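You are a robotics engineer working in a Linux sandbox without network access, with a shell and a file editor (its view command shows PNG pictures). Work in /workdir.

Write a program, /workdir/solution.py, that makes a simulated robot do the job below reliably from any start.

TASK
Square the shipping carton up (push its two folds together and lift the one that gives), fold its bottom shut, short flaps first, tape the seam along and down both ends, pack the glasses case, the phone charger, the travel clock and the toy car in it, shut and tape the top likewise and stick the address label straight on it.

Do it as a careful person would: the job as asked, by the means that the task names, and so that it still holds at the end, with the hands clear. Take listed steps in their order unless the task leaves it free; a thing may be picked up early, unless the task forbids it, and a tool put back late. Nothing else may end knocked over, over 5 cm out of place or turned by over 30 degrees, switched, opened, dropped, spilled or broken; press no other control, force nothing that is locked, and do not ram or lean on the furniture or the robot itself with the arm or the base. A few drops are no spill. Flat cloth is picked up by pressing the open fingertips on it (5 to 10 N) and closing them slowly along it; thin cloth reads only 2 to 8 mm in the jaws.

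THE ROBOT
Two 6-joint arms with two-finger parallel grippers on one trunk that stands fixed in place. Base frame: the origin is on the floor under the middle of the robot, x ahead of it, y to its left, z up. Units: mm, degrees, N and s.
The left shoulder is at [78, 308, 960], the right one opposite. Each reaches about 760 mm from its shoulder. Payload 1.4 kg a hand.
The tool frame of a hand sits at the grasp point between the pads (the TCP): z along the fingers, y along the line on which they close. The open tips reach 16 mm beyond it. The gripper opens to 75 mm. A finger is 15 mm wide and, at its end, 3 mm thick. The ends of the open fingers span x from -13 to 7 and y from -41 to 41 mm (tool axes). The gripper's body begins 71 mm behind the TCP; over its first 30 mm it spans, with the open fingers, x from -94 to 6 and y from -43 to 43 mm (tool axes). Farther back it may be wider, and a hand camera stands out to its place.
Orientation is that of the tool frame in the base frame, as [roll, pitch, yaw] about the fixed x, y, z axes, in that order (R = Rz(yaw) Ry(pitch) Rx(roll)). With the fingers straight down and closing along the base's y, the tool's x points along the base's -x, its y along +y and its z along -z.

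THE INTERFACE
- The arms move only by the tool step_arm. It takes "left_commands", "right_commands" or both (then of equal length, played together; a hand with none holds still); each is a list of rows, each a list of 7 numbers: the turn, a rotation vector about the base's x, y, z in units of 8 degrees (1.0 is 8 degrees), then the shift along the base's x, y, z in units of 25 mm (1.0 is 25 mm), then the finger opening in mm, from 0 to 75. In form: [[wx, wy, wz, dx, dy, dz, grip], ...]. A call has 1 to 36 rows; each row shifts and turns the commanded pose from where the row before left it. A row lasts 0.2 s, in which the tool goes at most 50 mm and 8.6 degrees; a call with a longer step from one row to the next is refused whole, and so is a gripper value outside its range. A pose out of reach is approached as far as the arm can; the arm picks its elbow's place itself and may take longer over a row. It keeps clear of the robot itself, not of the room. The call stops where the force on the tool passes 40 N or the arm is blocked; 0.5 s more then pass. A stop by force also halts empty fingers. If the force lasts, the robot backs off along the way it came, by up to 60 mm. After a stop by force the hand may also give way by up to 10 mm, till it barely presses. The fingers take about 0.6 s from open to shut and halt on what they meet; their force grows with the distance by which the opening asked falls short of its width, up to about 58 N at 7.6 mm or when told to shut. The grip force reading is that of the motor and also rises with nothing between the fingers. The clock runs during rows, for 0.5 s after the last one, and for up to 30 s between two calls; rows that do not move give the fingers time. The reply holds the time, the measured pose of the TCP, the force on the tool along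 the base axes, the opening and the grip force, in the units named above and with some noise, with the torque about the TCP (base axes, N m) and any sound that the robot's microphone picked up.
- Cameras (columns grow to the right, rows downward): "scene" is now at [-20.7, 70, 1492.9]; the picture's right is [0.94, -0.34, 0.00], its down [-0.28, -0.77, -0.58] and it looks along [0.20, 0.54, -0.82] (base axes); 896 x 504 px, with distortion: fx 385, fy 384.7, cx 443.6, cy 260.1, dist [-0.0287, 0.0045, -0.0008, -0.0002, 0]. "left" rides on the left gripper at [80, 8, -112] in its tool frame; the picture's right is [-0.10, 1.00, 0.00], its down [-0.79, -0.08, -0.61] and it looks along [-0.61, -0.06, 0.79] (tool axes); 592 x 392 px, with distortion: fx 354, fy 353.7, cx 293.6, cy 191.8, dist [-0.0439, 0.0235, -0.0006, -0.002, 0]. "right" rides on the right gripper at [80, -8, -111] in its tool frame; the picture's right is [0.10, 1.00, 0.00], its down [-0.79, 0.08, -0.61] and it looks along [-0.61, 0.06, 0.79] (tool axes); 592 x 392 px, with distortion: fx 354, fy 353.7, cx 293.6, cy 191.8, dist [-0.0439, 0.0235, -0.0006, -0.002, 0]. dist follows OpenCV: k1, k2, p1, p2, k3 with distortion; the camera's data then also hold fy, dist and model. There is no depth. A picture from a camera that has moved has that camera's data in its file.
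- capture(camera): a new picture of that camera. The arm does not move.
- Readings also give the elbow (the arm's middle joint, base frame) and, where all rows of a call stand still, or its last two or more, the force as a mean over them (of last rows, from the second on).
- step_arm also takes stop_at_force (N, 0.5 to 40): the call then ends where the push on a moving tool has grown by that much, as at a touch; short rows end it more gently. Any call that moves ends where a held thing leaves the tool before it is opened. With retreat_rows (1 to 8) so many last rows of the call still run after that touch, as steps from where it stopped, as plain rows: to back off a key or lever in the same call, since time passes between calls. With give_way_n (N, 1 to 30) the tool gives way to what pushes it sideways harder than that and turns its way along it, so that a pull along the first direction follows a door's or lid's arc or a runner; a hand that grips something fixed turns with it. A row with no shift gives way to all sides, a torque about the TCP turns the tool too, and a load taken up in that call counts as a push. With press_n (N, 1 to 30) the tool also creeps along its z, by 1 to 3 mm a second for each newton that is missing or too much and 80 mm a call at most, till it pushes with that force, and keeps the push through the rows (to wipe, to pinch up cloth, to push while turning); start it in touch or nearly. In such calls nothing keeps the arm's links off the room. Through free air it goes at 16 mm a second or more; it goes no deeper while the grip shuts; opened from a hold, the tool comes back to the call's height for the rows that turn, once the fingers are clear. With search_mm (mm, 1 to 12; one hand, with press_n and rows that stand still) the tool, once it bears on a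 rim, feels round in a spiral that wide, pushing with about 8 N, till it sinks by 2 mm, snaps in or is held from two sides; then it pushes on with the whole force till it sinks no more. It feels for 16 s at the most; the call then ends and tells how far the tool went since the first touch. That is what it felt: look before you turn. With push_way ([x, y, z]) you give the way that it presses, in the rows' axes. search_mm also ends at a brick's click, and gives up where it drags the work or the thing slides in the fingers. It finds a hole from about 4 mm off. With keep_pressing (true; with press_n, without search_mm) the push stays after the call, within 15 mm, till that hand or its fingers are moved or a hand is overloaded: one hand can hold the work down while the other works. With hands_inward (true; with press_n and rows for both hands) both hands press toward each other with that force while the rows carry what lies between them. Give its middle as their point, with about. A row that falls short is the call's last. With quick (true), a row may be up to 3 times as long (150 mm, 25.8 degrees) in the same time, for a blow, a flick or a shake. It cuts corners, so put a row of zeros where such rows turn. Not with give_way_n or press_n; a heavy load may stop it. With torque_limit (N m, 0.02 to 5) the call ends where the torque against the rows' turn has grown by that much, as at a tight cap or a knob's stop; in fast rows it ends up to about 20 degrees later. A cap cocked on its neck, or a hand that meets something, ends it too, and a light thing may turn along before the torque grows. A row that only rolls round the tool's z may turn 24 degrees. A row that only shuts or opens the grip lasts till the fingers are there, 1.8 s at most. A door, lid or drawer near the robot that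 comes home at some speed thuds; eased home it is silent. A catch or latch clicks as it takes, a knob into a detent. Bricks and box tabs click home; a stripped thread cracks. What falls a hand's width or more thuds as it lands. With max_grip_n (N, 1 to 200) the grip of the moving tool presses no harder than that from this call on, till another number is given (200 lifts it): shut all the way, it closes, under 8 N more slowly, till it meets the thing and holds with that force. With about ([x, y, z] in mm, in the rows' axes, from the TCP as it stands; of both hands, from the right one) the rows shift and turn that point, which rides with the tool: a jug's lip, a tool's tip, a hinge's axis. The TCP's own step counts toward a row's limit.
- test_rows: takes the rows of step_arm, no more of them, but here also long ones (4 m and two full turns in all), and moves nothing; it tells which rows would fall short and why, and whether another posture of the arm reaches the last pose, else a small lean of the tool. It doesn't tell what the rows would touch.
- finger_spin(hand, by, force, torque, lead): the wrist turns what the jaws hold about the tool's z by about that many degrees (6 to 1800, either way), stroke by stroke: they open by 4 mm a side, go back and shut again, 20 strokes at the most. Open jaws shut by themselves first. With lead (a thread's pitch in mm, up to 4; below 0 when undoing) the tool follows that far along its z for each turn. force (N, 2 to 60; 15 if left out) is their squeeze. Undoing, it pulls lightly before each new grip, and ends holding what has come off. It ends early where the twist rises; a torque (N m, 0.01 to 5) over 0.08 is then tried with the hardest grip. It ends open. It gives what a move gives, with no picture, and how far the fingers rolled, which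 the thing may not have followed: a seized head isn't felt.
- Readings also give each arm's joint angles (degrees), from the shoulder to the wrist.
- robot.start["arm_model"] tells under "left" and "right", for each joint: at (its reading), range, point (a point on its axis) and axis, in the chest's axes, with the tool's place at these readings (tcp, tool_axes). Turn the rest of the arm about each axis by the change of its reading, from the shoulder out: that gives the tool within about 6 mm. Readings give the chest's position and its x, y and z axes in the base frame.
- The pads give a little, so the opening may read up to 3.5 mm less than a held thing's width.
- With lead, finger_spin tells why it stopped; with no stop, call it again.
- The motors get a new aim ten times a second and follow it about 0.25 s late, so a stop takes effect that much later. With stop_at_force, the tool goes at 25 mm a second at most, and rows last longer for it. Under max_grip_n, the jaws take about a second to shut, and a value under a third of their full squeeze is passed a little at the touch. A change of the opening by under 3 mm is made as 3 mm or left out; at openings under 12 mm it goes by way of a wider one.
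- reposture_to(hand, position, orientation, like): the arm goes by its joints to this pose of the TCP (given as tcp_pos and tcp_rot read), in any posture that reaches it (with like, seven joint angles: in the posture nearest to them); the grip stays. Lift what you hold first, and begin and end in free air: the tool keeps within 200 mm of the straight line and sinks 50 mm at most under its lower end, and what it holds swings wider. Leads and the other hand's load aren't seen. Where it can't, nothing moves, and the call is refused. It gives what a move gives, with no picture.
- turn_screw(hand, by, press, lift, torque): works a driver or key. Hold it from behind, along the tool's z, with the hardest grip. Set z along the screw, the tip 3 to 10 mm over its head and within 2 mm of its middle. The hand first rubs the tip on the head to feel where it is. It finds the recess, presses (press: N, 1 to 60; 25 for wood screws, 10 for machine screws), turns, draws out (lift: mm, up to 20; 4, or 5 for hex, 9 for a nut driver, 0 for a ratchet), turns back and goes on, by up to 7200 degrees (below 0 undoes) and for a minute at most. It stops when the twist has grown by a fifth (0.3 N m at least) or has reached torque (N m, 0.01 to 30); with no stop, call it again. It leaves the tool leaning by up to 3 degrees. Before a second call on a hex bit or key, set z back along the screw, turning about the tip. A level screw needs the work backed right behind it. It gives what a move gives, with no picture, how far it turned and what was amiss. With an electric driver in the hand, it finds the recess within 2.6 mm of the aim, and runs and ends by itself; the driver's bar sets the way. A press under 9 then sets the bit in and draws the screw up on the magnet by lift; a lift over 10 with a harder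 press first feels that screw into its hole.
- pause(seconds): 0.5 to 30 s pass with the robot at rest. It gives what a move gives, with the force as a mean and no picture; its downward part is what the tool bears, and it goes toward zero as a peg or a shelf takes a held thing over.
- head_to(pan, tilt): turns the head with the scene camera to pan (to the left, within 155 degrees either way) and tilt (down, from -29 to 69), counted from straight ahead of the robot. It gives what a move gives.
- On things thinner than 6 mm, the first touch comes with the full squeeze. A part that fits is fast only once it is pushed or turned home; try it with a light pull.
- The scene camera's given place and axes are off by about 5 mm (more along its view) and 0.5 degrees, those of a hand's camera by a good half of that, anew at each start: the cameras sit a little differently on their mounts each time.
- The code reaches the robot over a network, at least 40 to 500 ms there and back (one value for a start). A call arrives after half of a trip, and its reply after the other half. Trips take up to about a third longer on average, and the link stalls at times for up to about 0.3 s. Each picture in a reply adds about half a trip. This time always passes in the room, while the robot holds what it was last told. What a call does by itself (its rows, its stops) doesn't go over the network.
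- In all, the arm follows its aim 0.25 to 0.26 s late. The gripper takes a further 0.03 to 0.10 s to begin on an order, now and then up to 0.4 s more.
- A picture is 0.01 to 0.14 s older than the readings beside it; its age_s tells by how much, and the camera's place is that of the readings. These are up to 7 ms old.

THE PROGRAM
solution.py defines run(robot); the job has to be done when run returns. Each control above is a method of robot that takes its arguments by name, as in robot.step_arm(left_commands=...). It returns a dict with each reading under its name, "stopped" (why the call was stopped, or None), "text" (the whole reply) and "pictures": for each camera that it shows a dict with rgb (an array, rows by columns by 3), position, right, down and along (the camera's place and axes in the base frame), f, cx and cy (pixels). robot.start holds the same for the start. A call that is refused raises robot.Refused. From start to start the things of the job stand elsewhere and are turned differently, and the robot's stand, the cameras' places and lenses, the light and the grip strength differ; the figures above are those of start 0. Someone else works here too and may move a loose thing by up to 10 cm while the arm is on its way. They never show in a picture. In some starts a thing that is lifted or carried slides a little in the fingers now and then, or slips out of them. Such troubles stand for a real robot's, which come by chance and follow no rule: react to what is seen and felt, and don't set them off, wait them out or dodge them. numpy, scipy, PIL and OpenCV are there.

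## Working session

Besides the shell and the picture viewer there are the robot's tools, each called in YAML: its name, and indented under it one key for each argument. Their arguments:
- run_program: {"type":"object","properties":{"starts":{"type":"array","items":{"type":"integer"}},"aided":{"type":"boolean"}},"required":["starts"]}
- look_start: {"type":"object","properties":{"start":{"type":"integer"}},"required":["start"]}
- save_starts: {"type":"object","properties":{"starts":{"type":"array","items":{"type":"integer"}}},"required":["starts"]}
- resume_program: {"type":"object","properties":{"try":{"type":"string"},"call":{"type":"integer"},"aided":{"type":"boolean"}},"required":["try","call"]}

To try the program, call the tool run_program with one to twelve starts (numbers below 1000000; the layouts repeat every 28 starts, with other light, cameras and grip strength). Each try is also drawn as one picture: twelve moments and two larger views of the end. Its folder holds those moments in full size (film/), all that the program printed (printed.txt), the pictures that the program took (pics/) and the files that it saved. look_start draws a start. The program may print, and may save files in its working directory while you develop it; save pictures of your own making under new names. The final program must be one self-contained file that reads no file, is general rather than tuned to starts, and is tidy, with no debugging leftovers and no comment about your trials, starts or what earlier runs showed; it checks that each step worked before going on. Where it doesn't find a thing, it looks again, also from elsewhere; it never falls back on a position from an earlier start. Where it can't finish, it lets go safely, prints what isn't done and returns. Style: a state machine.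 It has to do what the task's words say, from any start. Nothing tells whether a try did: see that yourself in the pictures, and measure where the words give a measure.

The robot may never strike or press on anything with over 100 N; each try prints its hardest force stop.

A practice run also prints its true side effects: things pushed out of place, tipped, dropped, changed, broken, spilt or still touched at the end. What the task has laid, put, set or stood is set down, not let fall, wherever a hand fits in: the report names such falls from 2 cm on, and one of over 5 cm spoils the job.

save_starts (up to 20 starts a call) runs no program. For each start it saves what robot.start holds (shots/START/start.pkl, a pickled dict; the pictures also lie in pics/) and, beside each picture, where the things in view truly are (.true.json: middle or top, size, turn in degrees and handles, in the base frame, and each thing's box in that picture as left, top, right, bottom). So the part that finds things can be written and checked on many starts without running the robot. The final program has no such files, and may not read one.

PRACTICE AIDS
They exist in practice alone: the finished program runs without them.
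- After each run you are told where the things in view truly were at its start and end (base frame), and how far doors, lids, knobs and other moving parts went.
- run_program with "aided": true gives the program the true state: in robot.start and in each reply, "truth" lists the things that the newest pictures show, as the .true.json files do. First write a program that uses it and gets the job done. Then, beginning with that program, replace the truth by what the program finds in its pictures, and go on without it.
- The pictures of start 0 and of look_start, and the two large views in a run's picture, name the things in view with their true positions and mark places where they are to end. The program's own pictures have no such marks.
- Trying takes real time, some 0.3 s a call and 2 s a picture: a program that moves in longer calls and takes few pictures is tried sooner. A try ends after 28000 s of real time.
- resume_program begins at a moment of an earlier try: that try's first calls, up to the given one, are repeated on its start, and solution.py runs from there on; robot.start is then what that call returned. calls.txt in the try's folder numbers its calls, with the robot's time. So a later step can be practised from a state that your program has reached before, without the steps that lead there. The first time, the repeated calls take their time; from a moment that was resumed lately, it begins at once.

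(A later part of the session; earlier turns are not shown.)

View /tmp/m.png

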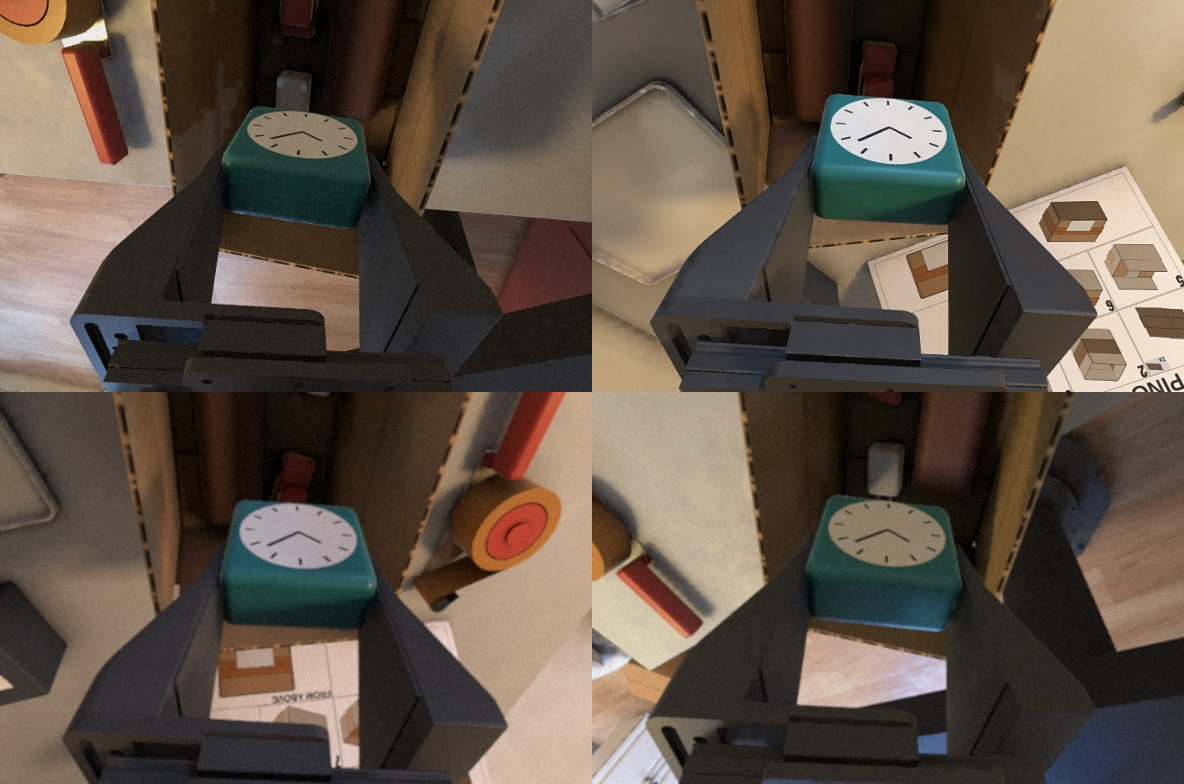

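```bash
cd /workdir && wc -l src/*.py
```

```text
   187 src/a_maths.py
   446 src/b_arms.py
    83 src/c_plan.py
   271 src/d_sight.py
   274 src/e_things.py
   363 src/f_moves.py
   433 src/g_job.py
     3 src/z_run.py
  2060 total
```

```bash
cd /workdir && cat src/g_job.py
```

```text
# ---------------------------------------------------------------- the job

PATIENCE = 5                                     # setbacks in a row, after which the job is given up


class Job:
    """The state machine. Each state looks, acts, checks what came of it and returns the next state."""

    def __init__(self, robot):
        self.robot = robot
        self.body = Body(robot)
        self.eyes = Eyes(robot, self.body)
        self.things = {}                         # what is on the table, by name
        self.intended = None                     # the carton as the step under way is to leave it
        self.gun_rest = None                     # where the tape gun belongs
        self.strips = 0                          # of tape; a seam takes two
        self.packed = []
        self.label = None                        # as it lies on the carton
        self.smoothed = False
        self.setbacks = 0

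    def run(self):
        state, in_a_row = self.next_state(), 0
        while state:
            if in_a_row >= PATIENCE or self.setbacks >= 5 * PATIENCE:
                return self.give_up()
            try:
                state()
                in_a_row, state = in_a_row * (state == self.recover), self.next_state()
            except (Setback, self.robot.Refused) as setback:
                print(f'{state.__name__}: {setback}')
                in_a_row, state, self.setbacks = in_a_row + 1, self.recover, self.setbacks + 1

    def next_state(self):
        """The first step that is not done yet."""
        if not self.things:
            return self.look_round
        carton = self.things['carton']
        due = ((self.calibrate, not self.eyes.calibrated),
               (self.square_up, carton.lying and carton.corner < 45),
               (self.tip_over, carton.lying or (self.strips == 2 and not any(carton.lower))),
               (self.pack, self.strips == 2 and len(self.packed) < len(GOODS)),
               (self.fold_short_flaps, min(carton.upper[::2]) < 50),
               (self.fold_long_flaps, min(carton.upper[1::2]) < 33),
               (self.tape, self.strips < 4),
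               (self.stick_label, not self.label),
               (self.smooth_label, not self.smoothed))
        return next((state for state, is_due in due if is_due), None)

    def not_done(self):
        carton = self.things.get('carton')
        steps = (('squaring the carton up', not carton or carton.corner < 45),
                 ('shutting and taping its bottom', self.strips < 2),
                 *((f'packing the {name}', name not in self.packed) for name in GOODS),
                 ('shutting and taping its top', self.strips < 4),
                 ('sticking the label on', not self.smoothed))
        return [step for step, is_open in steps if is_open]

    def obstacles(self, *spared):
        return sum((thing.bulk for name, thing in self.things.items() if name not in spared), TRUNK)

    def room(self, ways, *spared):
        return least(plan(self.body, self.obstacles('carton', *spared), ways))

    def plan(self, ways, *spared):
        chosen = plan(self.body, self.obstacles('carton', *spared), ways)
        if least(chosen) < SCANT:
            raise Setback('the hands have no room')
        return chosen

    def gaps_round(self, carton, places):
        """At each place (x, y, yaw), how far the carton keeps from other things and its middle part from the edge."""
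        table, obstacles = self.things['table'], self.obstacles('carton')
        outline = np.unique((replace(carton, centre=NONE, yaw=0).blocks.balls(45) / 5).round() * 5, axis=0)
        for place in places:
            balls = carried(outline, on_table(place), rot(Z, place[2]))
            yield min(obstacles.gaps(balls).min(), inside_edge(table, 0.55 * on_table(place) + 0.45 * balls[:, :3]))

    def best_spot(self, carton, steps, *spared):
        """Where the carton leaves the hands most room for the first of some steps, and if possible for the rest."""
        obstacles, rng = self.obstacles('carton', *spared), np.random.default_rng(self.setbacks)

        def merit(spot, gap=AMPLE):
            merits = (least(plan(self.body, obstacles, ways_at(spot), 3), 'merit') for ways_at in steps)
            first = min(next(merits), gap + 6, 20)
            later = [np.clip(one, -12, 16) for one in merits] if first > 0 else [-12] * len(steps[1:])
            return first + 0.3 * sum(later)

        def rated(places, count):
            free = ((gap, place) for gap, place in zip(self.gaps_round(carton, places), places) if gap > SCANT)
            return [(merit(carton.at(place), gap) - norm((place - carton.place) / (60, 60, 25)) - 3, place)
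                    for gap, place in itertools.islice(free, count)]

        spots = rated(rng.uniform((340, -200, -140), (600, 280, 10), (3000, 3)), 45) + [(merit(carton), carton.place)]
        for spread in (40, 25, 15, 8):
            spots = sorted(spots, key=lambda spot: -spot[0])[:spread // 8]
            centres = rng.choice([place for _, place in spots], 200)
            spots += rated(rng.normal(centres, (spread, spread, spread / 3)), 14)
        return carton.at(max(spots, key=lambda spot: spot[0])[1])

    def approach(self, **aims):
        for hand, aim in aims.items():
            self.body.arms[hand].grip = aim.grip
        self.body.travel(self.obstacles(), **aims)
        self.body.settle(*aims, tolerance=2)
        self.eyes.view()

    def put_back(self, hand):
        """Set what a hand holds down where it belongs."""
        arm = self.body.arms[hand]
        above, grasp = arm.load.way_back
        self.approach(**{hand: above.by(grip=0)})
        self.body.go(step=6, **{hand: grasp.by(grip=0)})
        self.things[arm.load.thing.name] = arm.load.thing
        arm.let_go()
        self.body.go(step=10, **{hand: [grasp.by(grip=0)] * 3 + [grasp, above]})

    def begin(self, ways):
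        """Plan a step and bring the hands to its beginning; tell the rest of their paths."""
        paths = {hand: choice.aims for hand, choice in self.plan(ways).items()}
        self.approach(**{hand: path[0] for hand, path in paths.items()})
        return {hand: path[1:] for hand, path in paths.items()}

    def perform(self, ways, intended, lead=None):
        """Do something to the carton, and see what has become of it."""
        paths = self.begin(ways)
        self.intended = intended
        (lead or partial(self.body.go, step=8, turn=4))(**paths)
        return self.find_carton()

    def find_carton(self):
        """Look at the carton: first where it is meant to be and where it was, then ever more widely."""
        guesses, fits = [guess for guess in (self.intended, self.things['carton']) if guess], []
        self.body.travel(self.obstacles('carton') + guesses[0].blocks, **self.parked())
        view = self.eyes.view()
        for radius, turn, enough in ((36, 12, 0.75), (110, 42, 0.55), (200, 90, 0.5)):
            fits += [match_carton(view, guess, radius, turn) for guess in guesses]
            carton, share = max(fits, key=lambda fit: evidence(view, cardboard(view), fit[0].blocks))
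            if share > enough:
                self.things['carton'], self.intended = carton, None
                return carton
        raise Setback('the carton is not to be seen')

    def parked(self, *hands):
        return {hand: self.body.arms[hand].posture(PARKED) for hand in hands or HANDS}

    def look_closely(self, name, hand):
        """Look at a thing from just above it; if it is not there, look for it from farther off."""
        for _ in range(3):
            thing = self.things[name]
            self.begin(peering(hand, thing.blocks.centre[0], self.things['carton']))
            view = self.eyes.view(hand)
            score, thing = search(view, thing, CUES[name](view), [thing.centre], 21, thing.yaw + np.arange(-30, 31, 6), 3)
            if score > 0.45:
                self.things[name] = thing
                return view
            self.park()
            view = self.eyes.view()
            self.things[name] = search(view, thing, CUES[name](view), [thing.centre], 130, range(0, 360, 8), 4)[1]
        raise Setback(f'the {name} is not to be seen')

    def shift_carton(self, goal):
        """Take the carton to a goal, or by one hold to a place from which that is easier."""
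        carton, rng = self.things['carton'], np.random.default_rng(self.setbacks)

        def is_free(begin, end):
            gaps = list(self.gaps_round(carton, np.linspace(begin, end, 9)))
            return min(gaps) >= min(gaps[0] - 2, SCANT)

        def way_left(place):
            return norm((goal.place - place) * (1, 1, 3)) + 300 * (not is_free(place, goal.place))

        shares = rng.uniform(0, 1, (150, 1))
        places = goal.place + shares * (carton.place - goal.place + rng.normal(0, (60, 60, 10), (150, 3)))
        places = [place for place in (goal.place, *places)
                  if abs(place[2] - carton.yaw) <= 100 and is_free(carton.place, place)]
        for place in sorted(places, key=way_left)[::3]:
            stop = replace(carton, corner=goal.corner).at(place)
            ways = means_of_moving(carton, stop)
            if ways and self.room(ways) >= SCANT:
                return self.perform(ways, stop)
        raise Setback('the hands cannot shift the carton')

    def make_room(self, steps, *spared):
        """Shift the carton, if need be, to where the hands have room for the next steps; tell where it is then."""
        def room(spot):
            return self.room(steps[0](spot), *spared)

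        carton = self.things['carton']
        if room(carton) < ENOUGH:
            goal = self.best_spot(carton, steps, *spared)
            wanted = np.clip(room(goal) - 3, SCANT, ENOUGH - 1)
            for _ in range(5):
                if room(carton) >= wanted or norm((goal.place - carton.place) * (1, 1, 2)) < 3:
                    break
                carton = self.shift_carton(goal)
        return carton

    def park(self, *hands):
        self.body.travel(self.obstacles(), **self.parked(*hands))

    def viewpoints(self, hand, target, distances, tilt):
        """Free postures in which a hand's camera looks at a point."""
        arm, rng, postures = self.body.arms[hand], np.random.default_rng(0), []
        for _ in range(500):
            R = rot(heading(rng.uniform(0, 360)), rng.uniform(0, tilt)) @ axes(-Z, heading(rng.uniform(0, 360)))
            R = R @ axes(CLEAR_SIGHT, X).T
            postures.append(arm.joints(Aim(target, R, CAMERA_AT + CLEAR_SIGHT * rng.uniform(*distances))))
        postures = np.array(postures)
        free = self.body.clearance(self.obstacles(), **{hand: postures}).min(axis=1) > 40
        return postures[free & (joint_room(postures) > 8)]

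    def look_round(self):
        self.robot.head_to(pan=self.robot.start['head pan, tilt'][0], tilt=52)
        self.park()
        view = self.eyes.view()
        self.things = {name: thing for name, (score, thing) in survey(view).items()}

    def calibrate(self):
        carton, shots = self.things['carton'], [('scene', self.eyes.raw('scene'))]
        for hand in HANDS:
            postures, chosen = self.viewpoints(hand, carton.centre, (250, 370), 45), []
            for _ in range(10):
                unlike = [norm((postures - q) * (1, 1, 1, 1, 1.5, 0.6)) for q in chosen or [postures.mean(axis=0)]]
                chosen.append(postures[np.min(unlike, axis=0).argmax()])
            for q in sorted(chosen, key=lambda q: q[5]):
                self.body.travel(self.obstacles(), **{hand: self.body.arms[hand].posture(q)})
                shots.append((hand, self.eyes.raw(hand)))
            self.park(hand)
        self.things['carton'], shares = self.eyes.calibrate(shots, carton)
        view = self.eyes.view()
        for name in self.things.keys() - {'carton'}:
            thing = self.things[name]
            self.things[name] = search(view, thing, CUES[name](view), [thing.centre], 30, thing.yaw + vec(-2, 0, 2), 3)[1]
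        self.gun_rest = self.things['gun']

    def square_up(self):
        ways_at = partial(squaring, table=self.things['table'], obstacles=self.obstacles('carton'))
        carton, body = self.make_room([ways_at, lambda spot: tipping(spot.opened(75))]), self.body
        (aside, lean, twist), stance = (choice.numbers for choice in self.plan(ways_at(carton)).values())
        u, v, _ = carton.R.T

        def hold_down(first_depth, depth, *attitude):
            body.reach(left=pin(carton, first_depth, aside, *attitude).by(left_level), step=8, tolerance=0.9)
            body.reach(left=pin(carton, depth, aside, *attitude).by(left_level), step=5, tolerance=0.9)
            body.go(left=body.left.aim.by(-Z * 3, push=PIN + v * 2))

        def swing(corners, force):
            body.go(step=7, right=[on_fold(carton, corner, force, *stance).by(right_level) for corner in corners])

        before, beside = pin(carton, -14, aside), on_fold(carton, 0, 0, *stance).by(u * 16)
        self.approach(left=before.by(Z * 25), right=beside.by(Z * 25))
        levels = body.feel(-Z, left=before.by(-Z * BOARD), right=beside.by(-Z * 2))
        left_level, right_level = levels['left'] + Z * 3.3, levels['right'] + Z
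        body.reach(right=beside.by(right_level))
        if carton.corner < 5:
            hold_down(-14, 5)
            swing((0, 5, 15, 22), 4)
            swing((12, 5, 0), 1)
            body.go(right=beside.by(right_level))
            body.go(left=body.left.aim.by(Z * 5 - v * 5, push=NONE))
        hold_down(0, lean / 4 + 2, lean, twist)
        self.intended = carton.opened(78)
        swing((0, 5, 15, 35), 4)
        self.eyes.view('left'), self.eyes.view('right'), self.eyes.view()
        swing(range(45, 151, 15), 2.5)
        body.go(step=6, right=[on_fold(carton, corner, 0, *stance).by(u * (150 - corner) * 0.4)
                               for corner in range(150, 70, -15)])
        body.go(step=8, left=[body.left.aim.by(Z * 8, push=NONE), pin(carton, -10, aside, lean, twist).by(Z * 30)])
        if self.find_carton().corner < 45:
            raise Setback('the carton has fallen flat again')

    def tip_over(self):
        carton = self.make_room([tipping, lambda spot: (folding_short if spot.lying else tipping)(spot.tipped())])
        if self.perform(tipping(carton), replace(carton, corner=90).tipped()).lying == carton.lying:
            raise Setback('the carton has not turned over')

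    def fold_short_flaps(self):
        carton = self.things['carton']
        if abs(carton.corner - 90) > 3:
            carton = self.shift_carton(self.best_spot(replace(carton, corner=90), [folding_short]))
        carton = self.make_room([folding_short, lambda spot: folding_long(with_flaps(spot, short=89)), taping])
        if abs(carton.corner - 90) > 3:
            raise Setback('the carton is out of square')
        carton = self.perform(folding_short(carton), with_flaps(replace(carton, corner=90), short=89), self.body.insist)
        if min(carton.upper[::2]) < 50:
            raise Setback('a short flap still stands up')

    def fold_long_flaps(self):
        carton = self.make_room([folding_long, taping])
        carton = self.perform(folding_long(carton), with_flaps(carton, long=46), self.body.insist)
        if min(carton.upper[1::2]) < 33:
            raise Setback('a long flap still stands up')

    def take_gun(self):
        """Pick the tape gun up; tell how its handle sits in the jaws."""
        body = self.body
        self.look_closely('gun', 'left')
        above, grasp = self.plan(fetching(self.things['gun']), 'gun')['left'].aims
        way_back = self.plan(fetching(self.gun_rest), 'gun')['left'].aims
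        self.approach(left=above)
        self.eyes.view('left')
        body.reach(left=grasp, step=12)
        body.set_grip(left=0)
        if not 15 < body.left.width < 30:
            raise Setback('the hand has missed the tape gun')
        seat = handle_end(self.eyes.view('left'))
        del self.things['gun']
        body.left.take_up(replace(GUN, thing=self.gun_rest, way_back=way_back))
        body.go(left=above.by(grip=0), step=8)
        return seat

    def tape(self):
        carton, body = self.make_room([taping]), self.body
        seat = self.take_gun()
        self.begin(taping(carton))
        droop = handle_end(self.eyes.view('left')) - seat
        if not -3 < droop < 8:
            raise Setback('the tape gun has slid in the fingers')
        gun, holder = (choice.aims for choice in self.plan(taping(carton, droop)).values())
        self.intended = with_flaps(carton, short=90, long=90)
        body.go(right=holder[1:5], step=6)
        body.reach(left=gun[5], step=8)
        body.go(left=gun[6:], right=holder[6:], step=6, turn=3)
        self.park('right')
        self.put_back('left')
        carton = self.find_carton()
        if min(carton.upper[1::2]) < 78:
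            raise Setback('the tape does not hold the flaps')
        carton, view = with_flaps(carton, short=90, long=90), self.eyes.view()
        self.things['carton'] = carton
        on_top = tape_shows(view, on_seam(carton, np.arange(-95, 96 * (self.strips % 2), 10)[:, None], 0), carton.R[:, 1])
        on_end = tape_shows(view, on_seam(carton, -LENGTH / 2 - BOARD, np.arange(-35, -14, 5)[:, None]), carton.R[:, 1])
        if not on_top.all() or on_end.mean() < 0.5:
            raise Setback('the tape has not stuck all the way')
        self.strips += 1
        if self.strips % 2:
            self.things['carton'] = carton.end_for_end()

    def pack(self):
        body = self.body
        waiting = [name for name in GOODS if name not in self.packed]
        name = waiting[0]

        def ways_at(spot, k=0):
            others = sum((self.things[other].bulk for other in waiting[k + 1:]), self.things['tray'].bulk)
            return packing(spot, self.things[waiting[k]], others, self.packed + waiting[:k])

        def check_hold():
            if abs(body.right.width - GOODS[name].width) > 9:
                raise Setback(f'the {name} is not in the hand')

        view = self.look_closely(name, 'right')
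        if name == 'charger':
            self.things[name] = max((self.things[name].moved(NONE, turn) for turn in (0, 180)), key=partial(prong_lines, view))
        carton = self.make_room([partial(ways_at, k=k) for k in range(len(waiting))], 'tray', *waiting)
        hover, pick, place, within, above = self.plan(ways_at(carton), 'tray', *waiting)['right'].aims
        self.approach(right=hover)
        self.eyes.view('right')
        body.reach(right=pick, step=12)
        body.set_grip(GENTLE, right=0)
        check_hold()
        good = self.things.pop(name)
        body.right.take_up(Load(0.7, place.at, pick.holding(good.bulk), good, (hover, pick)))
        body.go(right=pick.by(Z * 25, grip=0), step=10)
        self.approach(right=above.by(grip=0))
        self.eyes.view('right')
        body.go(right=[within.by(grip=0), place.by(grip=0)], step=10, rest=2)
        check_hold()
        if body.right.miss()[2] > 15:
            raise Setback('the hand does not get down into the carton')
        body.right.let_go()
        self.packed.append(name)
        body.set_grip(right=body.right.width + 11)
        body.go(right=[within.by(grip=None), above.by(grip=None)], step=14)
        self.find_carton()

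    def stick_label(self):
        body, label = self.body, self.things['label']
        if dot(self.things['feeder'].centre - label.centre, label.R[:, 1]) < 0:
            self.things['label'] = label = label.moved(NONE, 180)
        carton = self.make_room([partial(labelling, label=label)], 'label')
        self.look_closely('label', 'right')
        chosen = self.plan(labelling(carton, self.things['label']), 'label')
        (before, hold, lifted, above, laid, away), (waiting, *_, press) = chosen['right'].aims, chosen['left'].aims
        self.approach(right=before)
        body.reach(right=hold, step=8)
        body.set_grip(right=0)
        label = self.things.pop('label')
        body.right.take_up(Load(0, NONE, hold.holding(label.blocks), label, (lifted, hold)))
        body.go(right=lifted, step=4)
        self.approach(right=above)
        self.eyes.view('right')
        body.reach(right=above.by(Z * -25), step=6, tolerance=2)
        body.go(right=laid, step=6)
        self.eyes.view()
        self.approach(left=waiting)
        body.go(left=[press.by(Z * 6, push=NONE), press], step=8)
        body.right.let_go()
        body.go(right=[laid.by(grip=away.grip), away], step=4)
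        body.go(left=waiting)
        carton = self.find_carton()
        view = self.eyes.view()
        score, self.label = scan(view, whiteness(view), label_on(carton, 0, 0), 80, carton.yaw + np.arange(45, 136, 3), 3)

    def smooth_label(self):
        self.perform(smoothing(self.label), None)
        self.smoothed = True

    def recover(self):
        """Get the hands free and clear, and see how things stand."""
        for hand, arm in self.body.arms.items():
            if arm.load.weight and arm.width < 8:
                self.things[arm.load.thing.name] = replace(arm.load.thing, centre=on_table(arm.here().point))
                arm.let_go()
            if not arm.load.thing and arm.width > arm.grip + 1:
                self.body.move(**{hand: arm.here().by(grip=min(75, arm.width + 25))})
        self.body.back_off(self.obstacles())
        for hand, arm in self.body.arms.items():
            if arm.load.thing:
                self.park(OTHER[hand])
                self.put_back(hand)
        if self.things:
            self.find_carton()

    def give_up(self):
        with suppress(Setback, self.robot.Refused):
            self.recover()
        for hand, arm in self.body.arms.items():
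            if arm.load.thing:
                self.body.set_down(hand)
        self.body.back_off(self.obstacles())
        print('Not done:', ', '.join(self.not_done()))
```

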